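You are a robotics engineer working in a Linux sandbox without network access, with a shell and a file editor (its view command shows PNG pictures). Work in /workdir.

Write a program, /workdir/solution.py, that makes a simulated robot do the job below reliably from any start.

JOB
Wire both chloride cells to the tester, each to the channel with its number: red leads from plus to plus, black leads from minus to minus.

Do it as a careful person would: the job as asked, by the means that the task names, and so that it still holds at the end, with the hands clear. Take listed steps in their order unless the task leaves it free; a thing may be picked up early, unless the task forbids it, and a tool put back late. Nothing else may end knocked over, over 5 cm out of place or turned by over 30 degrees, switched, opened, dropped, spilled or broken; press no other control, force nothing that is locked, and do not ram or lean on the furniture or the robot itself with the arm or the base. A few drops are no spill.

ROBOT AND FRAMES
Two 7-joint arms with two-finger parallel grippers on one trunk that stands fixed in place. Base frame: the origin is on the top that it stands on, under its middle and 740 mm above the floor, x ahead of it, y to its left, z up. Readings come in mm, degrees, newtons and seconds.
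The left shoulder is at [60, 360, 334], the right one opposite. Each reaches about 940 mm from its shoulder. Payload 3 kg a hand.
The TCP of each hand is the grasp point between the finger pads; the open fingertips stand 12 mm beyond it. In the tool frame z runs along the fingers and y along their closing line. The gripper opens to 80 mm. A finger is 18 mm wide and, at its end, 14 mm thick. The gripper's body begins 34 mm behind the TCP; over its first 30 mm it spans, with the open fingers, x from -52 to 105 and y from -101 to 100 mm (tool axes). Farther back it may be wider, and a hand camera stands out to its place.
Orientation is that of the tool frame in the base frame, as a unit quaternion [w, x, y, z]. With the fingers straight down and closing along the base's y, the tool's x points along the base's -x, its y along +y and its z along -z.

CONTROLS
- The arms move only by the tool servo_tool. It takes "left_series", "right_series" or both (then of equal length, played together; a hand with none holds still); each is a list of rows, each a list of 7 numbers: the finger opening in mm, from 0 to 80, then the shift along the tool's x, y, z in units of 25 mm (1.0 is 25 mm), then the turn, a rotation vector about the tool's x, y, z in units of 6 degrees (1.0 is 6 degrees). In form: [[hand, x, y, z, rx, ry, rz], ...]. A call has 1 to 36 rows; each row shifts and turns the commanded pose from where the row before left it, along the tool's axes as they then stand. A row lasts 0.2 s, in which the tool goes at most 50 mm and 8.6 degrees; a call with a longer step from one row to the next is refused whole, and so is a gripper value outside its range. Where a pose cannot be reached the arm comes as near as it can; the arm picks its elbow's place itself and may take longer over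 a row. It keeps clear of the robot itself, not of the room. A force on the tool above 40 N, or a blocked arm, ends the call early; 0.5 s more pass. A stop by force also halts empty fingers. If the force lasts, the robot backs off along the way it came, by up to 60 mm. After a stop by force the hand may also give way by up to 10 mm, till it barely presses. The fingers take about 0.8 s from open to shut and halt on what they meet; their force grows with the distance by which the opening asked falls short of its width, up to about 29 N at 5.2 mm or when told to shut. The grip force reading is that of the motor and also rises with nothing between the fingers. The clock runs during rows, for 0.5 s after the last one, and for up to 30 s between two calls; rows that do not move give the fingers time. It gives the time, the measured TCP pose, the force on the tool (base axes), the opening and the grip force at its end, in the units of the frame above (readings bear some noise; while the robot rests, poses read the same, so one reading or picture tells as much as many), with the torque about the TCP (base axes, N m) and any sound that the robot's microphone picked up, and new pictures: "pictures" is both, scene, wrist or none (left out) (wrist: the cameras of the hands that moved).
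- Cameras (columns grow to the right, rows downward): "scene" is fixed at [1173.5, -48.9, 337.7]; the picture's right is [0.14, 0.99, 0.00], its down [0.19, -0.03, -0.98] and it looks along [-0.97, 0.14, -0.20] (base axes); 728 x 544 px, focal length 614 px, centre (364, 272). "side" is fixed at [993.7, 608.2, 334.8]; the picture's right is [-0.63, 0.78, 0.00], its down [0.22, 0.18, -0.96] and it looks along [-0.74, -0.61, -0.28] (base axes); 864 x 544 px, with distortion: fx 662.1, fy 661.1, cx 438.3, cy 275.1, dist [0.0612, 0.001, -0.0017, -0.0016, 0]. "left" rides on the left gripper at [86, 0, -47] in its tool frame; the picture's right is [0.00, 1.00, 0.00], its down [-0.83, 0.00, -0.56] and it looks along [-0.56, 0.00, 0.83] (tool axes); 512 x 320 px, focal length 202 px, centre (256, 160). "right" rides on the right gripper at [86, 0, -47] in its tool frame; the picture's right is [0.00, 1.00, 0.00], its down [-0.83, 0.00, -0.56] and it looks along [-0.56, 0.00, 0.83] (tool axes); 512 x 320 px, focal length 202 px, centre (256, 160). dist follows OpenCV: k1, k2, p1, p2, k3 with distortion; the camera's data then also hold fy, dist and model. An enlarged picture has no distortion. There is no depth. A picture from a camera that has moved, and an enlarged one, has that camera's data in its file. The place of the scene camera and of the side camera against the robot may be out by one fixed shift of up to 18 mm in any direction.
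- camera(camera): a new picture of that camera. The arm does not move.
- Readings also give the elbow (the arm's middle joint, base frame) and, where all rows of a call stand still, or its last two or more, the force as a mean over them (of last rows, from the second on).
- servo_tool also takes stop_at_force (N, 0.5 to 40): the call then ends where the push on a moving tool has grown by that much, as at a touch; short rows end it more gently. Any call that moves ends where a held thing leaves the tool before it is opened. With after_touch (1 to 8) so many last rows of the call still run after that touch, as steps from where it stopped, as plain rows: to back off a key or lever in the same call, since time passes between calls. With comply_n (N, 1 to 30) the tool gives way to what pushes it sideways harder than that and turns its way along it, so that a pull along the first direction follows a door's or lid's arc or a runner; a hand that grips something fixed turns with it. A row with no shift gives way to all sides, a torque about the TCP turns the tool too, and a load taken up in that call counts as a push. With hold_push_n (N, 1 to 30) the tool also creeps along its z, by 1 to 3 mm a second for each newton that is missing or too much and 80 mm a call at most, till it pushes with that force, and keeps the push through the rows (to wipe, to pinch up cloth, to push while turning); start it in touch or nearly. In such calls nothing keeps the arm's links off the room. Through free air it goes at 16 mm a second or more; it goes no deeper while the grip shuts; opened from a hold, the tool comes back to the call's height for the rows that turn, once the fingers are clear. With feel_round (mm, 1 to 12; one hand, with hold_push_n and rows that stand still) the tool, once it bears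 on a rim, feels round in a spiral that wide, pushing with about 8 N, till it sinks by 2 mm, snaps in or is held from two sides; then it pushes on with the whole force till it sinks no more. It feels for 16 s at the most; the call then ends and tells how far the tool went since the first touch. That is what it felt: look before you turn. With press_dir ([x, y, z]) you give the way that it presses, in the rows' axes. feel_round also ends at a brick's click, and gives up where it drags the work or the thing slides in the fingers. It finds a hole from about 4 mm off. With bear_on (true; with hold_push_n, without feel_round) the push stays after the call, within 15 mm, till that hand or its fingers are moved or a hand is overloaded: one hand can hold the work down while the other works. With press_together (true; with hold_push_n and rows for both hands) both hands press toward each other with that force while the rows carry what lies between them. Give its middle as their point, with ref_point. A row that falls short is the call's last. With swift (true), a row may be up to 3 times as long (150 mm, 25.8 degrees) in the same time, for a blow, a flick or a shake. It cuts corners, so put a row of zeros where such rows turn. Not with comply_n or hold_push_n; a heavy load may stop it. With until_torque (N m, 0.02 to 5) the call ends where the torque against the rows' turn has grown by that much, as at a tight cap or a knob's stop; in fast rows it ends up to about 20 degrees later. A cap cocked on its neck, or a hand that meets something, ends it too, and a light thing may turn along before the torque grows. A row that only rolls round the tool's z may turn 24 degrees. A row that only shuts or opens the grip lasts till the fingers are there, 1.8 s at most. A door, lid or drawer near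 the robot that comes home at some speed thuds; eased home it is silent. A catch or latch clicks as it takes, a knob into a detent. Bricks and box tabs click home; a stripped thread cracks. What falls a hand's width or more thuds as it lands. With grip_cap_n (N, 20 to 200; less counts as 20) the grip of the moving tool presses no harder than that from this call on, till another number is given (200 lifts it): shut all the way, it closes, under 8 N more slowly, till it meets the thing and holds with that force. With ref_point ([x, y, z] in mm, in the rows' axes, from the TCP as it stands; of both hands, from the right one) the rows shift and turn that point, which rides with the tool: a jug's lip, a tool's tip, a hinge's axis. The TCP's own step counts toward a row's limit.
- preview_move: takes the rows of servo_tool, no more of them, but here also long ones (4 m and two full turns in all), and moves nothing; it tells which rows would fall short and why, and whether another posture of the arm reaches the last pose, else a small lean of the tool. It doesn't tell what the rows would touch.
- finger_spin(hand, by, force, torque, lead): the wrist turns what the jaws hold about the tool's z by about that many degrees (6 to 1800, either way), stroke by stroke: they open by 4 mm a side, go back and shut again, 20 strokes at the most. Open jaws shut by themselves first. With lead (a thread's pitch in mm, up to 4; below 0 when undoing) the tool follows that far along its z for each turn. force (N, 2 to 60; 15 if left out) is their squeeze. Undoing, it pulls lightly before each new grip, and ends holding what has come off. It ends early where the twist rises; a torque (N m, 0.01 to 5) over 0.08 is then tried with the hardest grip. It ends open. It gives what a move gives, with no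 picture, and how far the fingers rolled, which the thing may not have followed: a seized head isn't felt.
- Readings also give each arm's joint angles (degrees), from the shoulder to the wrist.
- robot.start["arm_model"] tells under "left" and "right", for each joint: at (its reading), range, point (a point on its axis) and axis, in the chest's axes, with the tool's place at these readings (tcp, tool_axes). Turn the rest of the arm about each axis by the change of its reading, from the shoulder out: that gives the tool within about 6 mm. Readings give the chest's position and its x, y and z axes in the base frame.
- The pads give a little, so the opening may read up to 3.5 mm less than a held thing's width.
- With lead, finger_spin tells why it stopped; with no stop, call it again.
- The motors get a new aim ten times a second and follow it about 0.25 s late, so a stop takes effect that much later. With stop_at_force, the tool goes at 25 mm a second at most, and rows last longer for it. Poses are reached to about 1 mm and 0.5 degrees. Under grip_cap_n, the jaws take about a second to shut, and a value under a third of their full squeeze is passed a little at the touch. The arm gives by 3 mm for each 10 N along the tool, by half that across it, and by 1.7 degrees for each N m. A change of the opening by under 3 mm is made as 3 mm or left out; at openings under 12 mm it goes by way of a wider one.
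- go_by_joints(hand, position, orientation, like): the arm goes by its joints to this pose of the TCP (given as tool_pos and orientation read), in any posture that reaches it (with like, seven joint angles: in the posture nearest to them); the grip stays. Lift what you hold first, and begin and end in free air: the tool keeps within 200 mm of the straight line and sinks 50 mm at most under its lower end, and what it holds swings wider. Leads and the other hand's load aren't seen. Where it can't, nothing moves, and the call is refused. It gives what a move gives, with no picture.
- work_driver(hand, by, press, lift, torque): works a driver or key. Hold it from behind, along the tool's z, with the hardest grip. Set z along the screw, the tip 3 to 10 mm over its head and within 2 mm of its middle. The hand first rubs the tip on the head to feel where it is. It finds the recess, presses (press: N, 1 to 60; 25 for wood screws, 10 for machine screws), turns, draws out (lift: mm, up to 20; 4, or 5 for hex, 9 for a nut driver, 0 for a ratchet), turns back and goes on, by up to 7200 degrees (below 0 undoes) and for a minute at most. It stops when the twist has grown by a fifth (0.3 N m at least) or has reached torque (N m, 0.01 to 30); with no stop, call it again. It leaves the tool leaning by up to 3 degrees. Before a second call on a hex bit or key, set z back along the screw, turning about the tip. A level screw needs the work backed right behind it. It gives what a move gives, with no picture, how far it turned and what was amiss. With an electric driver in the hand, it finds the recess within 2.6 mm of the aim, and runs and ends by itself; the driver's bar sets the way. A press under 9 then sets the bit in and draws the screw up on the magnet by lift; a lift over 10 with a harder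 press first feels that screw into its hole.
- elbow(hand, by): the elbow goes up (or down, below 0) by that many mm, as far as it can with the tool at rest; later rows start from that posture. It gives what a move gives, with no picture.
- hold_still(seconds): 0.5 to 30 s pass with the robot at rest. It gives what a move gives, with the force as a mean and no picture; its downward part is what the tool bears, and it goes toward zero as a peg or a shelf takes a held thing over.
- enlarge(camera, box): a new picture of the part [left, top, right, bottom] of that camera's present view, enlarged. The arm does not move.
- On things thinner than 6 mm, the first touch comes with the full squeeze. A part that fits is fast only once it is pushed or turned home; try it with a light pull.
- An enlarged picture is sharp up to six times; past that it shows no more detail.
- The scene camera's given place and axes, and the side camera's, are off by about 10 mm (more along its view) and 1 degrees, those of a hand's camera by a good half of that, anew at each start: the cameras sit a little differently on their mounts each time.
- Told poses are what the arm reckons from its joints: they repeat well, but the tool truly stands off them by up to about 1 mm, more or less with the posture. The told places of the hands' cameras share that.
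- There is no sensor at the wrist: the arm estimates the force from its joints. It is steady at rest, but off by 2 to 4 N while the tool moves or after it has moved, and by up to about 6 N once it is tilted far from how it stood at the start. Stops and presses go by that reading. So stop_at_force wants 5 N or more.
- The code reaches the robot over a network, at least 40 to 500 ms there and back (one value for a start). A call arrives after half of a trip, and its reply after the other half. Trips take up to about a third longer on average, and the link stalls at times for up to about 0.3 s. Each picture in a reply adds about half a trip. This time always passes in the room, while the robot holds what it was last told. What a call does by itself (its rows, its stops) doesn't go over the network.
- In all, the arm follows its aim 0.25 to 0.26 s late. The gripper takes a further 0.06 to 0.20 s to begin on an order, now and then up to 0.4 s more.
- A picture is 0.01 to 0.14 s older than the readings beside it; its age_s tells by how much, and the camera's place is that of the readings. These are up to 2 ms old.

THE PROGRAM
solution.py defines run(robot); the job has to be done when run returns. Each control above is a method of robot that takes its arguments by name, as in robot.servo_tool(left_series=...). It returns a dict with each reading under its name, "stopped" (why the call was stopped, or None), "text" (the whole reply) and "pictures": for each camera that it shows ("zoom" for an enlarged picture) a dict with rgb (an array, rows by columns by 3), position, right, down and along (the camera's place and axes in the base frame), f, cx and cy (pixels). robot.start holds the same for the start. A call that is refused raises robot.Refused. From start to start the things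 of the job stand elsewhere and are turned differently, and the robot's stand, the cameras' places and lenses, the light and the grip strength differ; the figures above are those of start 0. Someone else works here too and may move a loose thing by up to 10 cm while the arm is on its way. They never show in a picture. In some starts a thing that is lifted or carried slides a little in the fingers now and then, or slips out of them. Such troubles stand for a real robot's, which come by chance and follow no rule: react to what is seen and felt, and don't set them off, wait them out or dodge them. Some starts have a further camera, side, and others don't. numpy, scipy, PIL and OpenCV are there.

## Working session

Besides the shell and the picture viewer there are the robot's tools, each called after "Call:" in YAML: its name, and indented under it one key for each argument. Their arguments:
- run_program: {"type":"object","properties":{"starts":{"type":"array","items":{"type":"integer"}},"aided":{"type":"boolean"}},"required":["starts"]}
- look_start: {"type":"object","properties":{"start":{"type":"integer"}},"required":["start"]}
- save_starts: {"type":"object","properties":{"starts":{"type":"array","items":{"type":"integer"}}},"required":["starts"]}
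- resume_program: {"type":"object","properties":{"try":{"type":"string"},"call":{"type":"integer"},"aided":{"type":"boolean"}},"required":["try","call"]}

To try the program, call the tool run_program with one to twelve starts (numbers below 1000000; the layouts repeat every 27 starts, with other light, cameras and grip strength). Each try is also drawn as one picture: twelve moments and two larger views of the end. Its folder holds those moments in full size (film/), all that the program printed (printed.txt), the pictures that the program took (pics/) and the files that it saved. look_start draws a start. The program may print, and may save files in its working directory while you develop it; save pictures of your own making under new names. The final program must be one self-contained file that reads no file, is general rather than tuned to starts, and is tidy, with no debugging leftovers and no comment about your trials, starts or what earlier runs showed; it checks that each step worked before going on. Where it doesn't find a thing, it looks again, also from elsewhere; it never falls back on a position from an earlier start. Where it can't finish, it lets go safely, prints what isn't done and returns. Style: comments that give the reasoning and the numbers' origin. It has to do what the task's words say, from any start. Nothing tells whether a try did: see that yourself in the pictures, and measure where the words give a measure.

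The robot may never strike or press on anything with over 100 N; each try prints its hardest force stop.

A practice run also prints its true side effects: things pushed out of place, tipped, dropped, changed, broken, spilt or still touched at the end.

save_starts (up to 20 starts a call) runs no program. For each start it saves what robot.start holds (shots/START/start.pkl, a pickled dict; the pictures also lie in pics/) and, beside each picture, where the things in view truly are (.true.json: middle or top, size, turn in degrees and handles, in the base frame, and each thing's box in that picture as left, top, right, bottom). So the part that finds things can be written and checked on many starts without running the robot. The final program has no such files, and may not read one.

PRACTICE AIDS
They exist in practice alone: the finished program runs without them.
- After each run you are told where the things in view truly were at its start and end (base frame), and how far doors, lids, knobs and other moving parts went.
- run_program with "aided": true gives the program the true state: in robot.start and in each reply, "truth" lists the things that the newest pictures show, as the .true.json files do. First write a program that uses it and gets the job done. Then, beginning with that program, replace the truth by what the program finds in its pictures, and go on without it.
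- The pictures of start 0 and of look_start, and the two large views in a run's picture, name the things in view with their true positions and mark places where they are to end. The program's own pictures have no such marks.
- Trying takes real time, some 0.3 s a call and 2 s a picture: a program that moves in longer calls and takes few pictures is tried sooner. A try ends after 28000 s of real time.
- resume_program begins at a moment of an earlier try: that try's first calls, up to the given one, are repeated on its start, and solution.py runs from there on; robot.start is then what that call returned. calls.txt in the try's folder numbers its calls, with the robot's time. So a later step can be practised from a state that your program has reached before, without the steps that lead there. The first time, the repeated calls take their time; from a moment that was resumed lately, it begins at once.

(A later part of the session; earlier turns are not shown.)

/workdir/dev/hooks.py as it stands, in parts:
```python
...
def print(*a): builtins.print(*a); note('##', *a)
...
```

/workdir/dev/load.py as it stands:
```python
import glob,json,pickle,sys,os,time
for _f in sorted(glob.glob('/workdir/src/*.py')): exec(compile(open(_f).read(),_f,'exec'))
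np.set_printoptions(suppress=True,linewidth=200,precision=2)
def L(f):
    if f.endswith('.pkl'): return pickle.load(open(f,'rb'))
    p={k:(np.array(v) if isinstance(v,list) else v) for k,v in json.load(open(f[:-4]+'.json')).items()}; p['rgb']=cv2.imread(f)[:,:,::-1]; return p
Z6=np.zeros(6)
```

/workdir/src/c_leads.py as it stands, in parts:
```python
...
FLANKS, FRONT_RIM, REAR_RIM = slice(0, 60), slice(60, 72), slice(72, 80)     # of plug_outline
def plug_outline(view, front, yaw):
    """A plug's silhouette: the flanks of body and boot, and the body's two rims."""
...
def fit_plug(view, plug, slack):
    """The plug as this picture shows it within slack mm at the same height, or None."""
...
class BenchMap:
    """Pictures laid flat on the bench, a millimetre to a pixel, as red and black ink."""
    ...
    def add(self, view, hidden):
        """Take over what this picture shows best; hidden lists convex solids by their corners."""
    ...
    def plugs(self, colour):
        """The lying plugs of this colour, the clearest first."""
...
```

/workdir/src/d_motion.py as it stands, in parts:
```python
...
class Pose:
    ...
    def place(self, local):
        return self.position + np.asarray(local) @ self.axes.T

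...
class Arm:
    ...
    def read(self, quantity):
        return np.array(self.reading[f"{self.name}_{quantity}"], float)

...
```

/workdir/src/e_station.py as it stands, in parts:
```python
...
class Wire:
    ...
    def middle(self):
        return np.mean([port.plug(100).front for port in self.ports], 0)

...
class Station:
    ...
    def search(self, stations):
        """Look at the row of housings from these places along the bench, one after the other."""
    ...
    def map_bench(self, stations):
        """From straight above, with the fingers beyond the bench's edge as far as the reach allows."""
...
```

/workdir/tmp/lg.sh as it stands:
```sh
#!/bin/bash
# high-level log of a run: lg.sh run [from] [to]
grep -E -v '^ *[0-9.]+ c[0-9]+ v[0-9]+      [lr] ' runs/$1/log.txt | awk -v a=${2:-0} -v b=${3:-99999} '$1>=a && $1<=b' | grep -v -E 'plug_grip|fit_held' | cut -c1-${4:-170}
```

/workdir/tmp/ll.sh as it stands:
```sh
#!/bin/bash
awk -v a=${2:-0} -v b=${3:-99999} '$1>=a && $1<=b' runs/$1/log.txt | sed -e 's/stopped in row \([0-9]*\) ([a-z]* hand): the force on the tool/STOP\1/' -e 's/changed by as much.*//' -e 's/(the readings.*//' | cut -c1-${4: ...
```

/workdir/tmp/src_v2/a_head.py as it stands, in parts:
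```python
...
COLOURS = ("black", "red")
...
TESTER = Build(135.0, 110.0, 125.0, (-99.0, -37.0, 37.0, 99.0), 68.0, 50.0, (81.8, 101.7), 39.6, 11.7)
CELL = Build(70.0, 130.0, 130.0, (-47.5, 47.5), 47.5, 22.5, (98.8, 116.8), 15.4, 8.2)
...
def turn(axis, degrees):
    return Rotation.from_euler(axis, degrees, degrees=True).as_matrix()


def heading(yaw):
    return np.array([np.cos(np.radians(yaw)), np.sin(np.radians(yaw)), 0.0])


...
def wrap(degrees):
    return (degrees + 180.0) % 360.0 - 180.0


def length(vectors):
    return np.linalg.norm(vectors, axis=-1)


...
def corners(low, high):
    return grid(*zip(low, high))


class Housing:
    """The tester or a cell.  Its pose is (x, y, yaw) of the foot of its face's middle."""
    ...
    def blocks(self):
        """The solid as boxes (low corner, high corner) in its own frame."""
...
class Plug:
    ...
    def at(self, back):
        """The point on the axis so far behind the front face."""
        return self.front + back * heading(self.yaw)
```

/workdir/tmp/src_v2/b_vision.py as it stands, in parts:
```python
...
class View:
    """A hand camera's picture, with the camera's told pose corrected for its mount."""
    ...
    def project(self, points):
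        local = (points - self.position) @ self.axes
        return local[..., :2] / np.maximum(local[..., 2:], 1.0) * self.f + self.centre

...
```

```bash
cd /workdir && tmp/lg.sh 019_start6 0 420 150 | grep -v -E "find_lead|confirm|push_home|follow"
```

```text
  20.4 c12 v5 calibrate [[view, view, view, view], H[311.   48.7   0. ]] -> [[ 2.2  0.6 -1.5 -0.5 -0.   0.4], H[314.9  50.8   0.1]]
  25.7 c16 v7 find_cell [-1] -> [H[ 299.9 -219.     5.5], view]
  40.4 c25 v11 calibrate [[view, view, view, view], H[314.9  50.8   0.1]] -> [[ 2.6  0.6 -7.7  0.2 -0.1 -0.3], H[315.   48.6   0. ]]
  46.0 c29 v13 find_cell [1] -> [H[300.1 298.5 -12.3], view]
  46.0 c29 v13 survey [] -> None
  66.6 c40 v18 relocate [H[ 299.9 -219.     5.5]] -> None
  79.5 c48 v19 relocate [H[ 304.  -221.8    2.4]] -> None
  79.5 c48 v19 drag [H[ 299.7 -219.2    5.5], H[ 307.9 -222.6    2.5]] -> None
  81.9 c50 v20 loose_ends [map[3, 36, 36], Wire(cell 1 minus), [Plug(b [ 361.8 -166.4] -12 s0.94), Plug(b [387.6 -49.9] -6 s0.90)]]
  85.5 c52 v21 hover_look [map[3, 36, 36], Plug(b [387.6 -49.9] -6 s0.90)] -> [Plug(b [387.  -49.5] -8 s1.00), True]
  91.2 c55 v21 pinch [Pose([413.6 -53.4  15. ] y-8 l40), [10.4, 13.6]] -> None
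  95.0 c59 v23 line_up [channel 1 minus, [15.1 -0.5 24.9]] -> [15.   0.6 24.8]
 102.2 c64 v23 find_hole [channel 1 minus, [15.   0.6 24.8]] -> None
 116.2 c74 v25 inspect [channel 1 minus] -> -0.8
 119.1 c76 v26 loose_ends [map[4, 6, 29, 33], Wire(cell 1 minus), [Plug(b [ 361.8 -168.4] -12 s0.95)]]
 122.9 c78 v27 hover_look [map[4, 6, 29, 33], Plug(b [ 361.8 -168.4] -12 s0.95)] -> [Plug(b [ 369.5 -175.5] 0 s0.94), False]
 122.9 c78 v27 tug_grip [map[4, 6, 29, 33], Plug(b [ 369.5 -175.5] 0 s0.94)] -> [Pose([ 391.1 -175.5   14.4] y0 l20), 26, 0]
 122.9 c78 v27 free_place [map[4, 6, 29, 33], Wire(cell 1 minus), [ 420. -269.], 26, 0.0, 20.0] -> Pose([ 431.6 -269.    14.4] y0 l20)
 129.7 c81 v27 pinch [Pose([ 391.1 -175.5   14.4] y0 l20), [2, 25]] -> None
 137.7 c85 v27 tug [map[4, 6, 29, 33], Wire(cell 1 minus), Plug(b [ 369.5 -175.5] 0 s0.94), cell 1 minus] -> None
 140.2 c87 v28 loose_ends [map[4, 24, 35, 36], Wire(cell 1 minus), [Plug(b [ 398.4 -286.3] 36 s1.00)]]
 143.9 c89 v29 hover_look [map[4, 24, 35, 36], Plug(b [ 398.4 -286.3] 36 s1.00)] -> [Plug(b [ 400.4 -286.3] 36 s0.99), False]
 143.9 c89 v29 tug_grip [map[4, 24, 35, 36], Plug(b [ 400.4 -286.3] 36 s0.99)] -> [Pose([ 403.3 -284.2   14.4] y36 l20), 8, 0]
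 143.9 c89 v29 free_place [map[4, 24, 35, 36], Wire(cell 1 minus), [ 420. -269.], 8, 0.0, 20.0] -> Pose([ 413.6 -199.    14.4] y0 l20)
 150.6 c92 v29 pinch [Pose([ 403.3 -284.2   14.4] y36 l20), [2, 25]] -> None
 158.8 c96 v29 tug [map[4, 24, 35, 36], Wire(cell 1 minus), Plug(b [ 400.4 -286.3] 36 s0.99), cell 1 minus] -> None
 161.1 c98 v30 loose_ends [map[3, 29, 33], Wire(cell 1 minus), [Plug(b [ 396.2 -220.1] 18 s1.00)]]
 164.5 c100 v31 hover_look [map[3, 29, 33], Plug(b [ 396.2 -220.1] 18 s1.00)] -> [Plug(b [ 399.9 -220.3] 16 s1.00), True]
 170.8 c103 v31 pinch [Pose([ 423.7 -213.4   15. ] y16 l40), [10.4, 13.6]] -> None
 174.9 c107 v33 line_up [cell 1 minus, [13.3  0.5 22.9]] -> [13.9  0.2 23.4]
 210.5 c134 v33 find_hole [cell 1 minus, [13.9  0.2 23.4]] !! the pin does not find the hole
 213.0 c135 v33 free_place [map[3, 29, 33], Wire(cell 1 minus), [ 415.8 -264.3   45. ], 24.0, 0.0, 40.0] -> Pose([ 434.8 -264.3   15. ] y0 l40)
 220.3 c139 v33 lay_back [map[3, 29, 33], Wire(cell 1 minus), cell 1 minus] -> None
 222.0 c141 v34 relocate [H[ 303.9 -221.6    2.5]] -> None
 222.0 c141 v34 ## connect: the pin does not find the hole
 225.2 c143 v35 loose_ends [map[5, 27, 33, 35], Wire(cell 1 minus), [Plug(b [ 398.4 -288.3] 36 s1.00)]]
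 228.8 c145 v36 hover_look [map[5, 27, 33, 35], Plug(b [ 398.4 -288.3] 36 s1.00)] -> [Plug(b [ 401.6 -285.1] 37 s1.00), True]
 234.6 c148 v36 pinch [Pose([ 421.3 -270.1   15. ] y37 l40), [10.4, 13.6]] -> None
 238.9 c152 v38 line_up [cell 1 minus, [13.7  0.4 23.1]] -> [13.9  0.1 23.3]
 242.6 c154 v38 find_hole [cell 1 minus, [13.9  0.1 23.3]] -> None
 256.6 c164 v40 inspect [cell 1 minus] -> -1.0
 260.5 c166 v41 loose_ends [map[1], Wire(cell 1 plus), [Plug(r [ 412.2 -138.1] 18 s1.00), Plug(r [393.8  -4.6] 12 s1.00)]]
 264.0 c168 v42 hover_look [map[1], Plug(r [393.8  -4.6] 12 s1.00)] -> [Plug(r [393.9  -5. ] 15 s1.00), True]
 269.8 c171 v42 pinch [Pose([417.9   1.4  15. ] y15 l40), [10.4, 13.6]] -> None
 273.7 c175 v44 line_up [channel 1 plus, [13.2 -0.4 23.3]] -> [13.   0.3 23.2]
 277.6 c177 v44 find_hole [channel 1 plus, [13.   0.3 23.2]] -> None
 290.3 c186 v46 inspect [channel 1 plus] -> 0.0
 293.8 c188 v47 loose_ends [map[3], Wire(cell 1 plus), [Plug(r [ 412.2 -138.1] 18 s1.00)]]
 297.0 c190 v48 hover_look [map[3], Plug(r [ 412.2 -138.1] 18 s1.00)] -> [Plug(r [ 416.7 -139.3] 19 s1.00), True]
 297.0 c190 v48 tug_grip [map[3], Plug(r [ 416.7 -139.3] 19 s1.00)] -> [Pose([ 420.  -135.9   14.4] y-11 l20), 8, 0]
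 297.0 c190 v48 free_place [map[3], Wire(cell 1 plus), [ 420.  -174.4], 8, -0.0, 20.0] -> Pose([ 483.6 -160.4   14.4] y-0 l20)
 304.2 c193 v48 pinch [Pose([ 420.  -135.9   14.4] y-11 l20), [2, 25]] -> None
 311.9 c197 v48 tug [map[3], Wire(cell 1 plus), Plug(r [ 416.7 -139.3] 19 s1.00), cell 1 plus] -> None
 314.2 c199 v49 loose_ends [map[3], Wire(cell 1 plus), [Plug(r [ 477.4 -165.5] 42 s1.00)]]
 317.6 c201 v50 hover_look [map[3], Plug(r [ 477.4 -165.5] 42 s1.00)] -> [Plug(r [ 477.4 -165.5] 42 s1.00), False]
 317.6 c201 v50 tug_grip [map[3], Plug(r [ 477.4 -165.5] 42 s1.00)] -> [Pose([ 480.1 -163.1   14.4] y42 l20), 8, 0]
 317.6 c201 v50 free_place [map[3], Wire(cell 1 plus), [ 477.4 -174.4], 8, 0.0, 20.0] -> Pose([469.6 -62.4  14.4] y0 l20)
 323.8 c204 v50 pinch [Pose([ 480.1 -163.1   14.4] y42 l20), [2, 25]] -> None
 332.2 c208 v50 tug [map[3], Wire(cell 1 plus), Plug(r [ 477.4 -165.5] 42 s1.00), cell 1 plus] -> None
 334.3 c210 v51 loose_ends [map[3], Wire(cell 1 plus), [Plug(r [466.8 -79.6] 24 s1.00)]]
 337.3 c212 v52 hover_look [map[3], Plug(r [466.8 -79.6] 24 s1.00)] -> [Plug(r [466.3 -82.8] 24 s1.00), True]
 344.7 c215 v52 pinch [Pose([489.  -72.8  15. ] y24 l40), [10.4, 13.6]] -> None
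 349.6 c219 v54 line_up [cell 1 plus, [13.4  0.3 23.4]] -> [14.   0.2 24. ]
 359.1 c225 v54 find_hole [cell 1 plus, [14.   0.2 24. ]] -> None
 389.7 c239 v54 free_place [map[3], Wire(cell 1 plus), [ 412.1 -170.    45. ], 24.0, 0.0, 40.0] -> Pose([ 406.8 -156.    15. ] y0 l40)
 396.1 c243 v54 lay_back [map[3], Wire(cell 1 plus), cell 1 plus] !! the right hand was stopped: stopped in row 8 (right hand): the force on the tool 
 396.1 c243 v54 ## connect: the right hand was stopped: stopped in row 8 (right hand): the force on the tool passed its limit at 43 N (the readings ar
 398.6 c245 v55 loose_ends [map[6, 42, 42], Wire(cell 1 plus), [Plug(r [ 345.6 -161.9] -6 s0.94)]]
 402.4 c247 v56 hover_look [map[6, 42, 42], Plug(r [ 345.6 -161.9] -6 s0.94)] !! the plug is not where it was seen
 402.4 c247 v56 ## connect: the plug is not where it was seen
 405.4 c249 v57 loose_ends [map[43], Wire(cell 1 plus), []]
```

View /workdir/runs/019_start15/film.png

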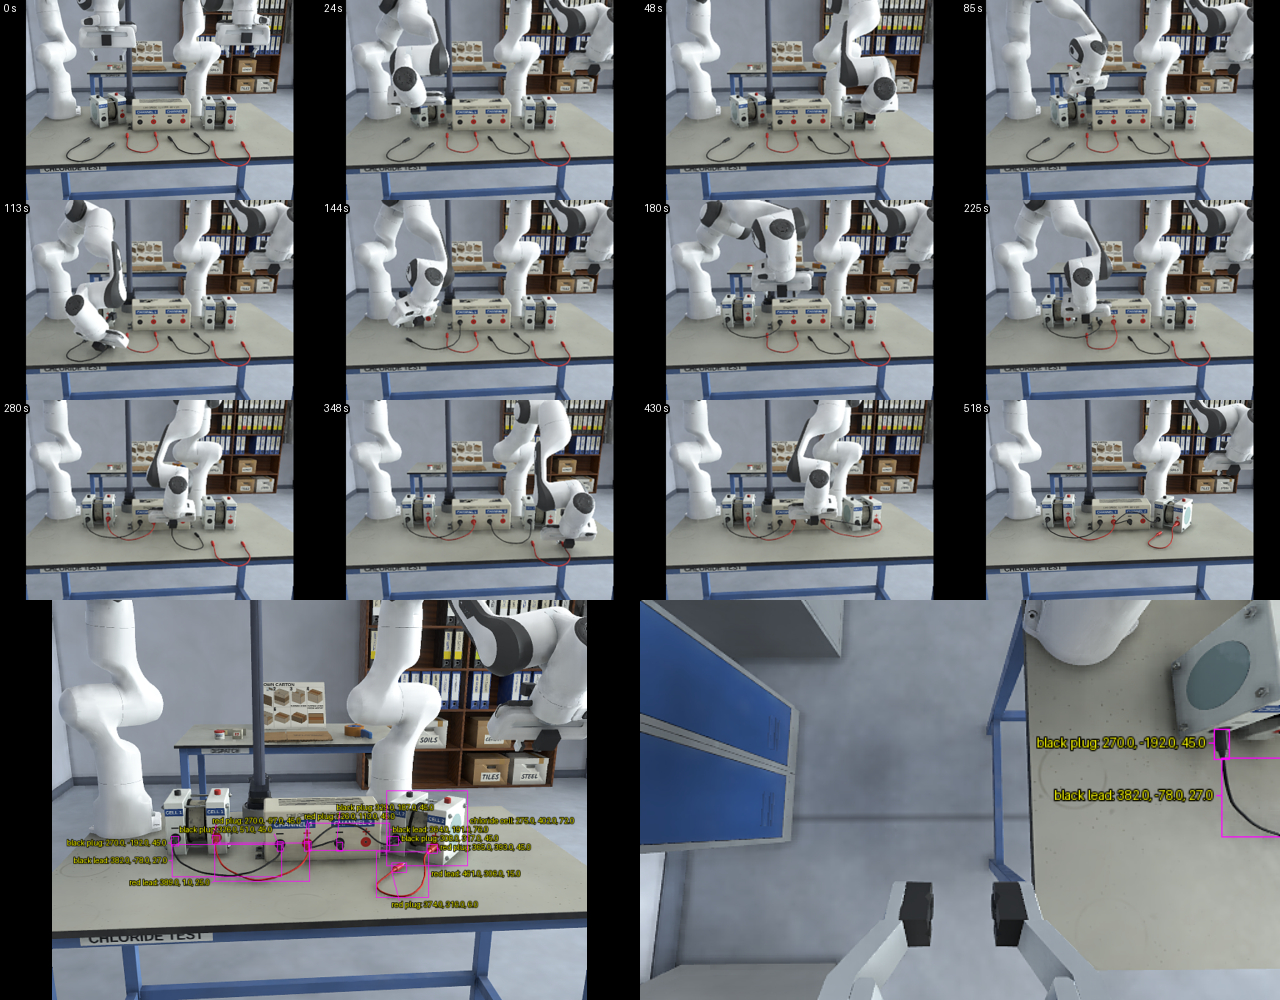

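```bash
cd /workdir && cat tmp/view.py; python tmp/view.py tmp/v.png 3 runs/019_start15/v06[4-9]*.pkl runs/019_start10/v03[678]*.pkl
```

```text
import pickle,cv2,numpy as np,sys
out=sys.argv[1]; cols=int(sys.argv[2]); ims=[]
for f in sys.argv[3:]:
    if f.endswith('.pkl'): im=pickle.load(open(f,'rb'))['rgb'][:,:,::-1].copy()
    else: im=cv2.imread(f)
    cv2.putText(im,f.split('/')[-1],(5,15),0,0.5,(0,255,255),1)
    ims.append(im)
H=max(i.shape[0] for i in ims); W=max(i.shape[1] for i in ims)
ims=[cv2.copyMakeBorder(i,0,H-i.shape[0],0,W-i.shape[1],0) for i in ims]
while len(ims)%cols: ims.append(ims[0]*0)
cv2.imwrite(out,np.vstack([np.hstack(ims[i:i+cols]) for i in range(0,len(ims),cols)]))
```

View /workdir/tmp/v.png

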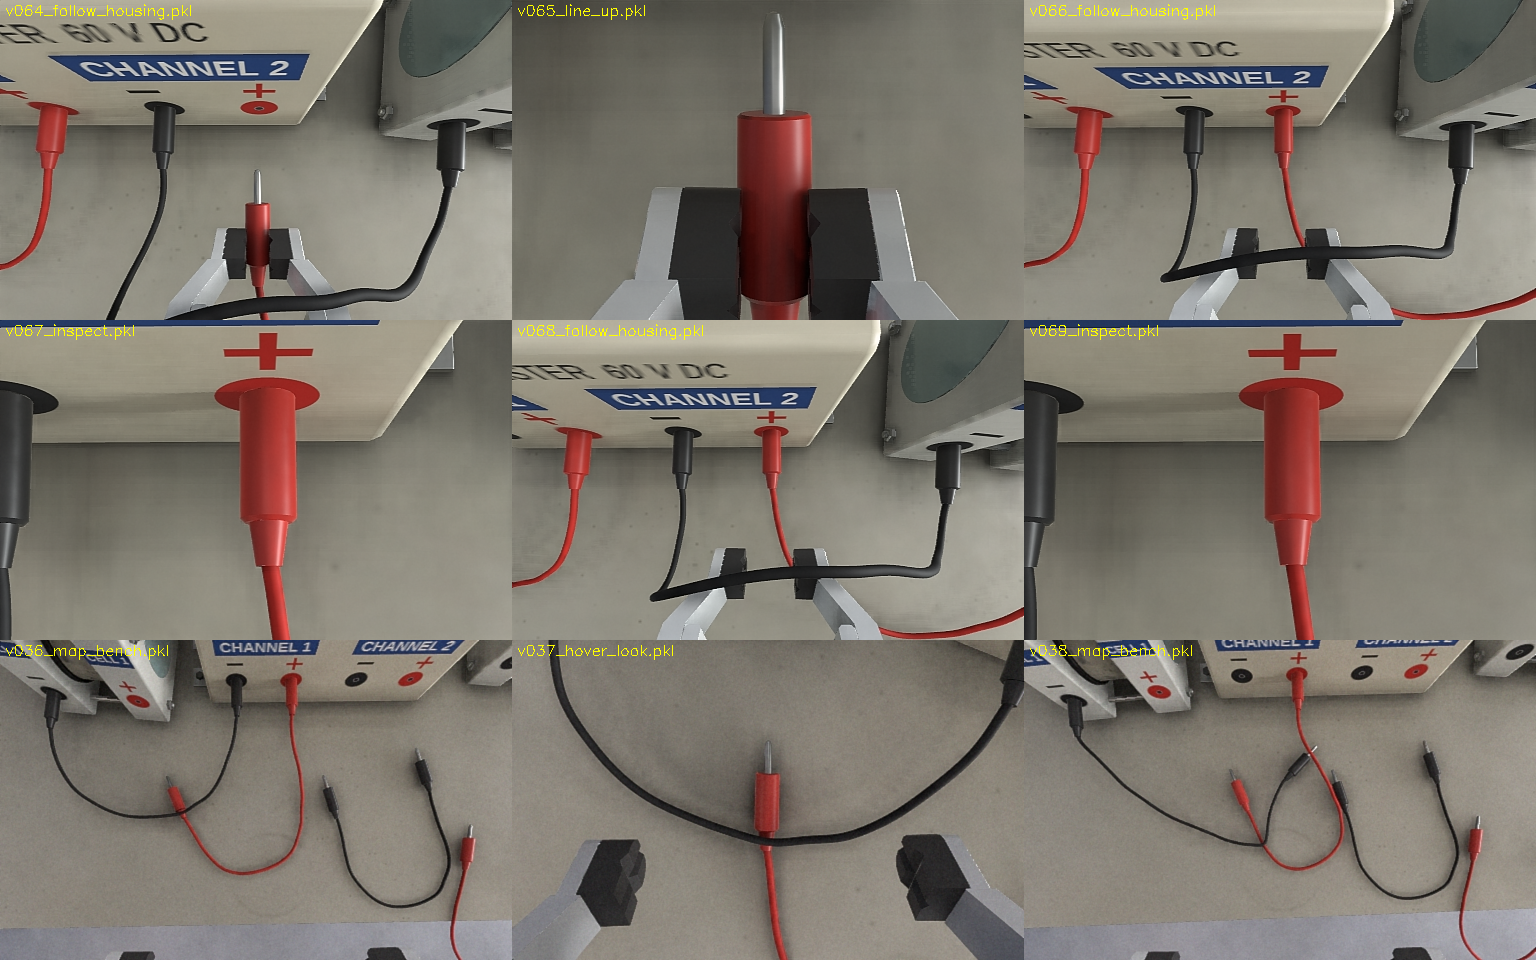

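```bash
cd /workdir && tmp/lg.sh 019_start15 380 402 150; tmp/ll.sh 019_start6 359 400 130;  python tmp/view.py tmp/v.png 3 runs/019_start15/v06[23]*.pkl runs/019_start6/v04[789]*.pkl runs/019_start6/v05[1356]*.pkl
```

```text
 381.7 c218 v62 loose_ends [map[], Wire(channel 2 plus), [Plug(r [467.5 325. ] 30 s1.00)]]
 381.7 c218 v62 find_lead [Wire(channel 2 plus)] -> [map[], [Plug(r [467.5 325. ] 30 s1.00)]]
 384.7 c220 v63 hover_look [map[], Plug(r [467.5 325. ] 30 s1.00)] -> [Plug(r [469.7 322.6] 29 s1.00), True]
 391.9 c223 v63 pinch [Pose([491.4 334.6  15. ] y29 l40), [10.4, 13.6]] -> None
 394.9 c225 v64 follow_housing [H[314.3 149.    0.1]] -> 0.2
 397.0 c227 v65 line_up [channel 2 plus, [13.7 -0.2 22.8]] -> [13.7 -1.4 22.8]
 359.1 c225 v54      r nudge<find_hole 5 [ 337.8 -173.7   53.1] y1.7 l39.9 w11.0 F [-1.7  2.3  3.7] STOP5 
 359.1 c225 v54 find_hole [cell 1 plus, [14.   0.2 24. ]] -> None
 360.4 c226 v54      r nudge<push_home 3 [ 337.1 -174.    53.2] y1.8 l40.2 w11.0 F [4.5 3.6 4.7]  
 361.5 c227 v54      r nudge<push_home 2 [ 334.7 -174.1   53.2] y1.9 l40.0 w11.0 F [7.1 2.3 5.1]  
 362.6 c228 v54      r nudge<push_home 2 [ 334.6 -174.1   53.3] y1.8 l39.8 w11.0 F [11.7  5.   7.3]  
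 367.4 c229 v54      r twist<push_home 20 [ 333.9 -174.    53.3] y1.9 l39.5 w11.0 F [7.5 1.8 6.2]  
 368.5 c230 v54      r nudge<push_home 2 [ 333.7 -174.1   53.5] y2.1 l39.1 w11.0 F [13.9  3.4  3.5]  
 373.1 c231 v54      r twist<push_home 20 [ 331.9 -174.1   53.6] y2.1 l39.4 w11.0 F [13.6  2.8  4. ]  
 374.1 c232 v54      r nudge<push_home 1 [ 331.9 -174.1   53.6] y1.9 l39.3 w11.0 F [16.9  4.   2.9]  
 378.7 c233 v54      r twist<push_home 20 [ 331.3 -174.    53.6] y1.8 l39.2 w11.0 F [11.8  6.   3.8]  
 379.8 c234 v54      r nudge<push_home 2 [ 330.2 -173.8   53.9] y1.9 l39.2 w11.0 F [15.9  5.   5.8]  
 380.7 c235 v54      r nudge<push_home 1 [ 328.9 -173.5   53.9] y1.9 l39.2 w11.0 F [15.8  5.   5.1]  
 381.6 c236 v54      r nudge<push_home 1 [ 328.9 -173.5   53.8] y1.9 l39.2 w11.0 F [15.9  5.5  8.2]  
 382.5 c237 v54      r nudge<push_home 1 [ 328.3 -173.6   54.1] y1.9 l39.2 w11.0 F [17.9  6.7  7.6]  
 387.2 c238 v54      r twist<push_home 20 [ 327.  -173.2   53.7] y1.9 l39.4 w11.0 F [13.5  5.9 10. ]  
 387.2 c238 v54 push_home [cell 1 plus, [14.   0.2 24. ]] !! the plug does not snap in
 389.7 c239 v54      r nudge<lay_back 9 [ 345.4 -175.5   51.3] y1.4 l41.4 w11.6 F [-23.5  -3.4  19.4]  
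 389.7 c239 v54 free_place [map[3], Wire(cell 1 plus), [ 412.1 -170.    45. ], 24.0, 0.0, 40.0] -> Pose([ 406.8 -156.    15. ] y0 
 392.1 c240 v54      r move<travel<set_down 8 [ 401.9 -154.    50.4] y0.3 l39.2 w11.2 F [ 4.7  7.3 -2.6] STOP8 passed its limit at
 393.3 c241 v54      r nudge<set_down<lay_back 12 [ 401.8 -154.    49.9] y0.2 l39.4 w11.2 F [2.2 3.1 1.7] STOP3 
 394.8 c242 v54      r grip<let_go<set_down 3 [ 399.1 -154.8   49.8] y0.8 l40.1 w24.1 F [-0.8  1.8  2.2]  
 396.1 c243 v54      r move<let_go<set_down 3 [ 399.1 -155.3   79.8] y0.8 l39.6 w24.1 F [1.2 0.  1.2]  
 396.1 c243 v54 lay_back [map[3], Wire(cell 1 plus), cell 1 plus] !! the right hand was stopped: STOP8 passed its limit at 43 N 
 396.1 c243 v54 ## connect: the right hand was stopped: STOP8 passed its limit at 43 N 
 398.6 c244 v54      r move<travel<map_bench 9 [562.7 -70.3 241.2] y0.2 l36.4 w80.0 F [-0.8 -1.   1.2]  
 398.6 c245 v55 loose_ends [map[6, 42, 42], Wire(cell 1 plus), [Plug(r [ 345.6 -161.9] -6 s0.94)]]
 398.6 c245 v55 find_lead [Wire(cell 1 plus)] -> [map[6, 42, 42], [Plug(r [ 345.6 -161.9] -6 s0.94)]]
 398.6 c245 v55 plug_grip [map[6, 42, 42], Plug(r [ 345.6 -161.9] -6 s0.94)] -> None
```

View /workdir/tmp/v.png

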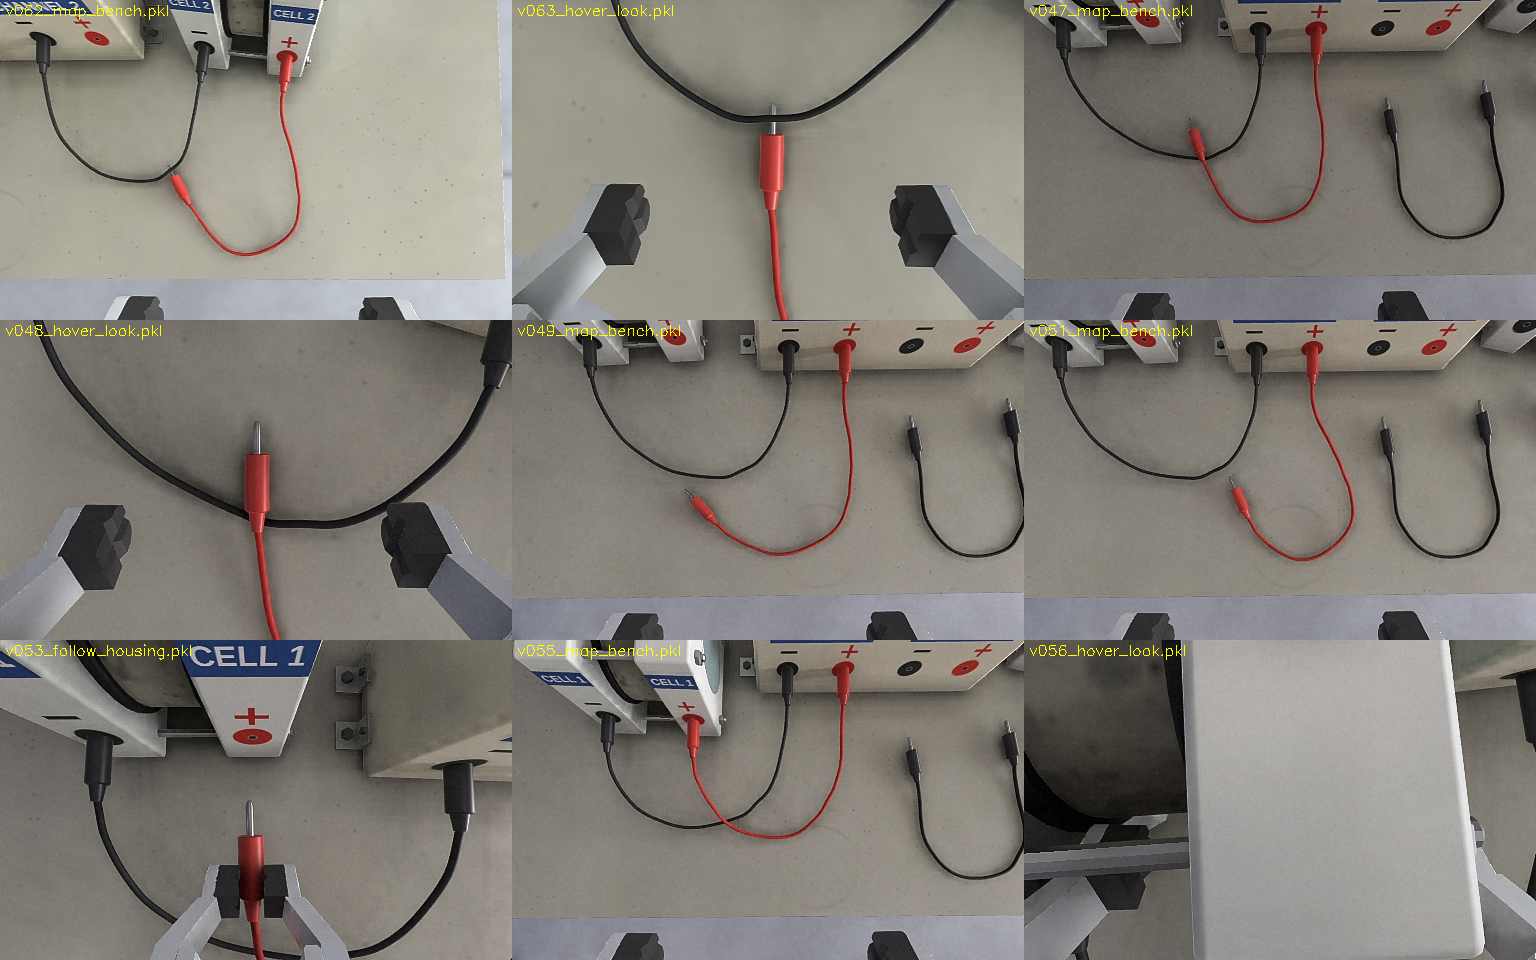

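```bash
cd /workdir && cat > tmp/moved.py <<'EOF'
exec(open('dev/load.py').read())
import re
def V(f):
    d=L(f); return View(d,d['mount']),d
for run in sys.argv[1:]:
    s=int(run.split('start')[1]); 
    T={}
    for f in glob.glob(f'shots/{s%27}/pics/*.true.json'):
        for t in json.load(open(f))['things']: T[(t['name'],tuple(t['centre']))]=t
    fs=sorted(glob.glob(run+'/v*map_bench.pkl'))[:4]
    b=BenchMap()
    for f in fs:
        v,d=V(f)
        hid=[Housing(TESTER if t else CELL,p).place(corners(np.array(lo)-2,np.array(hi)+2)) for t,p in d['housings'] for lo,hi in Housing(TESTER if t else CELL,p).blocks()]
        b.add(v,hid)
    out=[]
    for c in COLOURS:
        P=b.plugs(c)
        for (n,ce),t in T.items():
            if n==c+' plug': out.append(min(length(p.at(11)[:2]-ce[:2]) for p in P))
    cells=[min(length(Housing(CELL,p).middle[:2]-ce[:2]) for t,p in d['housings'] if not t) for (n,ce) in T if 'cell' in n]
    print(run,np.round(out),np.round(cells))
EOF
python tmp/moved.py runs/018_start* runs/019_start*; grep -h "hover_look \[" runs/01[89]_start*/log.txt | grep -c True;  grep "hover_look \[" runs/01[89]_start*/log.txt | grep False | cut -c1-170
```

```text
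runs/018_start0 [2. 2. 2. 1. 2. 2. 3. 2.] [2. 2.]
runs/018_start1 [2. 1. 2. 3. 2. 2. 1. 2.] [3.]
runs/018_start2 [2. 2. 5. 2. 1. 2. 2. 1.] [2.]
runs/018_start3 [2. 3. 6. 3. 0. 1. 3. 1.] [1.]
runs/018_start4 [2. 1. 1. 2. 1. 1. 2. 1.] [1. 0.]
runs/018_start5 [1. 2. 1. 2. 4. 2. 1. 4.] [1.]
runs/019_start10 [2. 2. 2. 3. 3. 1. 3. 2.] [0.]
runs/019_start11 [3. 3. 2. 3. 3. 1. 2. 3.] [2. 2.]
runs/019_start12 [2. 4. 3. 4. 4. 3. 1. 4.] [1.]
runs/019_start13 [3. 2. 3. 4. 3. 2. 1. 4.] [2. 1.]
runs/019_start14 [2. 1. 7. 1. 2. 2. 2. 2.] [2.]
runs/019_start15 [2. 1. 1. 4. 3. 2. 2. 2.] [1. 1.]
runs/019_start16 [4. 2. 2. 4. 4. 4. 5. 4.] [1.]
runs/019_start17 [2. 3. 5. 2. 1. 1. 2. 2.] [1.]
runs/019_start6 [2. 2. 3. 3. 4. 1. 3. 5.] [2.]
runs/019_start7 [2. 1. 4. 2. 1. 5. 0. 1.] [2.]
runs/019_start8 [3. 2. 2. 1. 4. 1. 5. 1.] [2.]
runs/019_start9 [1. 1. 4. 3. 4. 1. 4. 1.] [0. 0.]
169
runs/018_start1/log.txt: 460.3 c250 v67 hover_look [map[], Plug(r [436.5 215.4] 48 s1.00)] -> [Plug(r [436.5 217.4] 48 s1.00), False]
runs/019_start14/log.txt: 197.2 c114 v37 hover_look [map[4], Plug(r [ 413.8 -154.6] 12 s1.00)] -> [Plug(r [ 415.8 -154.6] 12 s0.95), False]
runs/019_start14/log.txt: 219.3 c125 v39 hover_look [map[3, 31, 33], Plug(r [ 455.4 -105.5] 42 s1.00)] -> [Plug(r [ 457.4 -103.5] 42 s1.00), False]
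runs/019_start17/log.txt: 408.5 c236 v65 hover_look [map[], Plug(r [351.5  79. ] 30 s1.00)] -> [Plug(r [355.5  81. ] 30 s0.96), False]
runs/019_start6/log.txt: 122.9 c78 v27 hover_look [map[4, 6, 29, 33], Plug(b [ 361.8 -168.4] -12 s0.95)] -> [Plug(b [ 369.5 -175.5] 0 s0.94), False]
runs/019_start6/log.txt: 143.9 c89 v29 hover_look [map[4, 24, 35, 36], Plug(b [ 398.4 -286.3] 36 s1.00)] -> [Plug(b [ 400.4 -286.3] 36 s0.99), False]
runs/019_start6/log.txt: 317.6 c201 v50 hover_look [map[3], Plug(r [ 477.4 -165.5] 42 s1.00)] -> [Plug(r [ 477.4 -165.5] 42 s1.00), False]
runs/019_start6/log.txt: 624.1 c374 v100 hover_look [map[2, 47, 48], Plug(r [333.6 434.9] 6 s1.00)] -> [Plug(r [335.6 434.9] 6 s0.99), False]
runs/019_start6/log.txt: 743.0 c454 v128 hover_look [map[], Plug(r [ 415.2 -292.6] 168 s0.77)] -> [Plug(r [ 414.2 -305.6] 156 s0.82), False]
runs/019_start7/log.txt: 484.2 c319 v76 hover_look [map[], Plug(r [399.5  81. ] 30 s1.00)] -> [Plug(r [401.5  83. ] 30 s1.00), False]
runs/019_start9/log.txt: 187.3 c130 v41 hover_look [map[5, 9, 17, 43], Plug(r [392.8   8.6] -24 s0.97)] -> [Plug(r [396.2   3.1] -18 s0.97), False]
runs/019_start9/log.txt: 206.6 c141 v43 hover_look [map[3], Plug(r [ 470.4 -166.3] 36 s1.00)] -> [Plug(r [ 470.4 -166.3] 36 s1.00), False]
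```

```bash
cd /workdir && cat > tmp/t_fit.py <<'EOF'
exec(open('dev/load.py').read())
cases=[('018_start1',67,'red',436.5,215.4,48),('019_start14',37,'red',413.8,-154.6,12),('019_start14',39,'red',455.4,-105.5,42),('019_start17',65,'red',351.5,79,30),('019_start6',27,'black',361.8,-168.4,-12),('019_start6',29,'black',398.4,-286.3,36),('019_start6',50,'red',477.4,-165.5,42),('019_start6',100,'red',333.6,434.9,6),('019_start7',76,'red',399.5,81,30),('019_start9',41,'red',392.8,8.6,-24),('019_start9',43,'red',470.4,-166.3,36)]
ims=[]
_fe=fit_edges
def fit_edges(*a,**k):
    global last
    last=_fe(*a,**k); return last
for run,n,c,x,y,yaw in cases:
    d=L(glob.glob(f'runs/{run}/v{n:03d}*')[0]); v=View(d,d['mount']); p=Plug(c,np.array([x,y,6.5]),yaw)
    r=fit_plug(v,p,5); val,m=last; ok=np.abs(m)<1.5
    print(run,n,r is not None,val,ok[FLANKS].mean(),ok[FRONT_RIM].mean())
    im=cv2.resize(d['rgb'][:,:,::-1],None,fx=2,fy=2,interpolation=cv2.INTER_CUBIC)
    px=plug_outline(v,np.array([*val[:2],6.5])-15*heading(val[2]),val[2])[1]
    for q,o in zip(px,ok): cv2.circle(im,tuple(np.int32(q*2)),1,(0,255,0) if o else (255,0,255),-1)
    cx,cy=np.int32(v.project(p.at(12))*2); im=cv2.copyMakeBorder(im,200,200,200,200,0); ims.append(im[cy+40:cy+360,cx+60:cx+340])
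ims.append(ims[0]*0)
cv2.imwrite('tmp/v.png',np.vstack([np.hstack(ims[i:i+4]) for i in range(0,12,4)]))
EOF
python tmp/t_fit.py
```

```text
018_start1 67 True [446.89 228.24  44.46] 0.55 0.5
019_start14 37 False [ 430.25 -152.21   12.68] 0.45 0.6666666666666666
019_start14 39 False [465.79 -94.99  39.02] 0.5333333333333333 0.25
019_start17 65 False [366.36  88.04  28.59] 0.45 0.75
019_start6 27 False [ 374.12 -175.24   -0.91] 0.55 0.0
019_start6 29 False [ 410.85 -276.61   32.94] 0.85 0.0
019_start6 50 False [ 488.68 -155.29   40.97] 0.4166666666666667 0.75
019_start6 100 False [347.64 432.9    9.07] 0.65 0.0
019_start7 76 False [414.3   91.02  28.58] 0.45 0.5
019_start9 41 False [407.76  -2.01 -17.84] 0.35 0.5833333333333334
019_start9 43 False [ 483.55 -157.21   36.  ] 0.5333333333333333 0.16666666666666666
```

View /workdir/tmp/v.png

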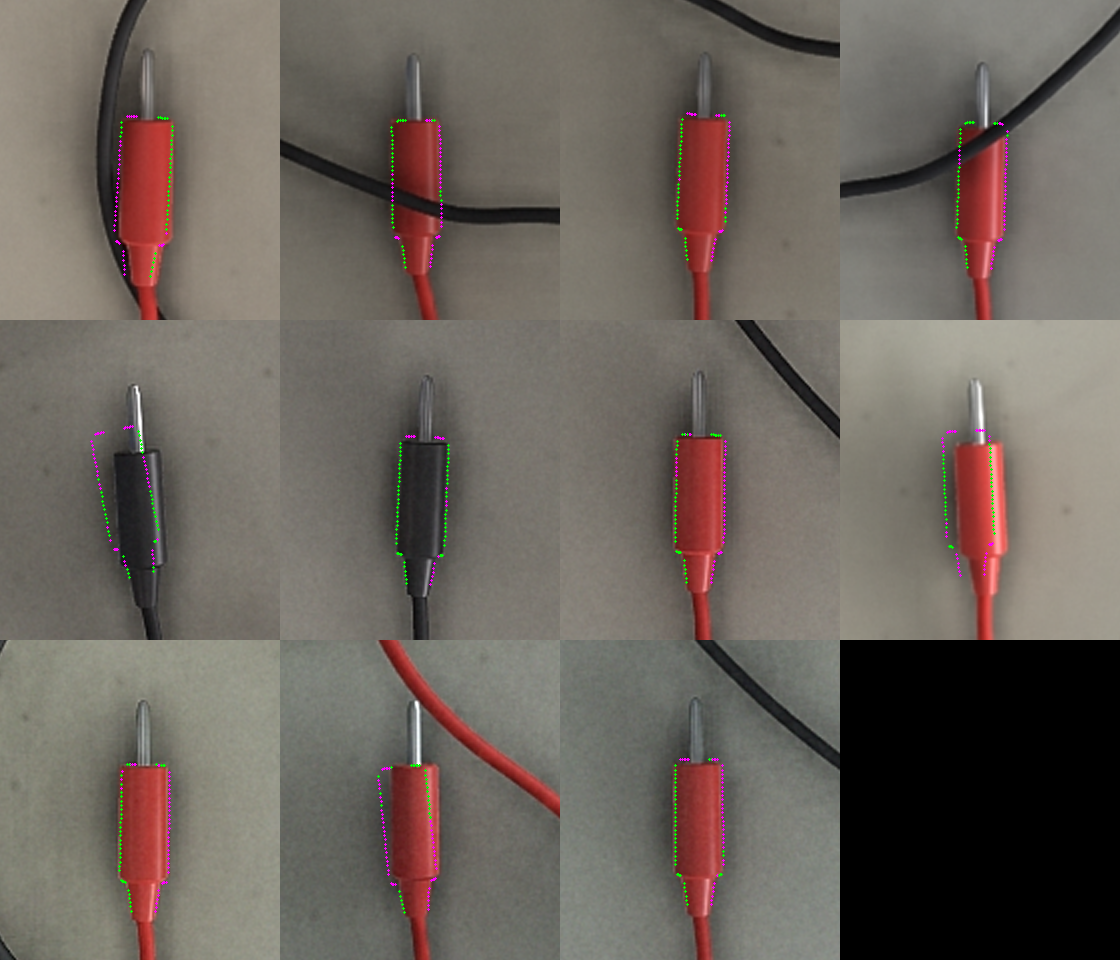

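```bash
cd /workdir && cat > tmp/t_fit2.py <<'EOF'
exec(open('dev/load.py').read())
import re
E=[]
for run in sorted(glob.glob('runs/019_start*')):
    for line in open(run+'/log.txt'):
        m=re.search(r'v(\d+) hover_look .*-> \[Plug\((.) \[(.*?)\] (-?\d+) .*True',line)
        if not m: continue
        d=L(glob.glob(f'{run}/v{int(m[1]):03d}*')[0]); v=View(d,d['mount'])
        p=Plug({'r':'red','b':'black'}[m[2]],np.array([*map(float,m[3].split()),6.5]),float(m[4]))
        b=BenchMap(); b.add(v,[])
        q=min(b.plugs(p.colour),key=lambda q:length(q.front-p.front))
        e=(q.at(24)-p.at(24))@turn('z',p.yaw)
        E.append([e[0],e[1],wrap(q.yaw-p.yaw),q.score])
        if abs(e[0])>3 or abs(e[1])>2.5 or q.score<.93: print(run,m[1],np.array(E[-1]))
E=np.array(E); print(len(E),E.mean(0),E.std(0),E.min(0),E.max(0))
EOF
python tmp/t_fit2.py
```

```text
runs/019_start10 37 [1.29 3.54 2.   0.98]
runs/019_start10 39 [ 0.55  3.52 -3.    1.  ]
runs/019_start10 47 [-1.07 -2.95  2.    0.97]
runs/019_start10 53 [-1.34 -2.51  6.    0.95]
runs/019_start10 59 [-0.48  3.05 -3.    1.  ]
runs/019_start10 89 [ 3.04 -1.89  4.    0.99]
runs/019_start11 37 [1.03 3.1  2.   1.  ]
runs/019_start13 25 [-2.16 -2.71  5.    0.88]
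runs/019_start13 53 [-1.14 -2.96  4.    0.97]
runs/019_start13 59 [6.71 0.49 4.   1.  ]
runs/019_start13 69 [ 0.55  3.03 -1.    1.  ]
runs/019_start14 25 [-3.13 -2.19 -2.    0.99]
runs/019_start15 39 [ 0.6   3.39 -4.    0.99]
runs/019_start15 45 [ 4.02 -2.37  4.    0.94]
runs/019_start15 51 [-1.8  -3.07  6.    0.94]
runs/019_start15 63 [0.99 2.61 1.   1.  ]
runs/019_start16 41 [-0.06  3.22  2.    1.  ]
runs/019_start16 65 [-0.82  3.46 -3.    0.98]
runs/019_start17 37 [ 0.74  4.01 -1.    0.98]
runs/019_start17 39 [0.44 2.87 0.   1.  ]
runs/019_start6 48 [ 0.59  2.73 -1.    1.  ]
runs/019_start6 52 [1.75 2.72 0.   1.  ]
runs/019_start6 82 [ -30.32   -2.32 -178.      0.96]
runs/019_start6 102 [ 1.08  2.69 -3.    0.99]
runs/019_start6 108 [-1.67  2.94 -6.    1.  ]
runs/019_start7 34 [-3.09 -0.78  5.    0.98]
runs/019_start7 40 [-1.19  3.36  1.    1.  ]
runs/019_start7 42 [ 1.19  2.99 -3.    1.  ]
runs/019_start7 56 [ 4.52 -1.02  7.    0.99]
runs/019_start8 51 [-3.15  0.35  4.    0.97]
runs/019_start9 35 [1.19 2.85 1.   1.  ]
runs/019_start9 45 [2.08 3.73 0.   1.  ]
runs/019_start9 57 [ 4.09 -2.53  4.    0.98]
runs/019_start9 63 [0.88 2.94 0.   1.  ]
114 [-0.04  0.11 -0.66  0.99] [ 3.3   1.85 16.93  0.02] [ -30.32   -3.07 -178.      0.88] [6.71 4.01 7.   1.  ]
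```

```bash
cd /workdir && cat > tmp/t_push.py <<'EOF'
import re,glob,numpy as np,sys
np.set_printoptions(suppress=True,precision=1,linewidth=200)
R=[]
for f in sorted(sum((glob.glob(f'runs/{a}_start*/log.txt') for a in sys.argv[1:]),[])):
    cur=[];last=None
    for line in open(f):
        m=re.search(r' ([lr]) (\w+)<(\w+)\S* \d+ \[(.*?)\] y(\S+) l(\S+) w(\S+) F \[(.*?)\](.*)',line)
        if m:
            rec=(m[2],np.array(m[4].split(),float),float(m[5]),np.array(m[8].split(),float),'snap' in m[9])
            if m[3]=='push_home': cur.append(rec)
            elif m[3]=='find_hole': last=rec
        elif ' push_home [' in line and cur:
            ok='!!' not in line
            c,s=np.cos(np.radians(last[2])),np.sin(np.radians(last[2])); T=np.array([[c,s,0],[-s,c,0],[0,0,1]])
            pre=cur[-2] if len(cur)>1 else last
            R.append([ok,sum(r[0]=='twist' for r in cur),*(T@last[3]),*(T@pre[3]),(T@(cur[-1][1]-last[1]))[0]])
            if not ok or R[-1][1]>2: print(f,np.array(R[-1]))
            cur=[]
R=np.array(R); print(len(R),'ok',R[:,0].sum(),'twists',np.bincount(R[:,1].astype(int))); print(R.mean(0)); print(R.std(0))
for k in range(5): print(k,R[R[:,1]==k].mean(0))
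EOF
python tmp/t_push.py 018 019
```

```text
runs/018_start0/log.txt [  1.    3.   -0.8   1.4  -1.   16.4   1.4  -0.5 -12.4]
runs/018_start1/log.txt [  1.    4.    2.6   1.8  -1.   15.6   7.4   0.1 -13.1]
runs/018_start3/log.txt [ 1.   3.   5.6 -2.2 -0.3 16.5  1.4 -2.3 -7.5]
runs/018_start4/log.txt [ 0.   4.   1.1  0.2  0.  18.3  3.1  2.2 -6.7]
runs/018_start4/log.txt [  1.    3.    1.    1.3  -2.   16.6   1.8  -0.3 -13.4]
runs/019_start11/log.txt [ 1.   3.   7.9  5.   0.5  9.9  5.2 -0.6 -8.7]
runs/019_start13/log.txt [ 1.   3.   5.1  0.2 -1.5 15.8 -0.3 -0.6 -8.6]
runs/019_start16/log.txt [ 1.   4.   5.5  2.1 -1.5 20.8 -1.8 -6.7 -7.3]
runs/019_start6/log.txt [  0.    4.   -1.6   2.3   3.7  18.1   6.2   7.6 -10.8]
runs/019_start7/log.txt [ 0.   4.   6.4  1.9 -1.3 18.4  1.4  3.1 -5.1]
148 ok 145.0 twists [ 1 76 61  5  5]
[ 1.   1.6  2.7 -0.1 -0.2 11.8 -0.1  1.  -7.7]
[0.1 0.7 2.4 2.  1.7 3.6 2.5 2.1 1.4]
0 [ 1.   0.   1.2 -3.2 -1.9 11.   1.  -0.5 -6.1]
1 [ 1.   1.   1.7 -0.5  0.2  9.4 -0.3  1.5 -7.6]
2 [ 1.   2.   3.9  0.  -0.7 13.9 -0.2  0.5 -7.5]
3 [  1.    3.    3.8   1.2  -0.9  15.    1.9  -0.9 -10.1]
4 [ 0.4  4.   2.8  1.7 -0.  18.2  3.3  1.3 -8.6]
```

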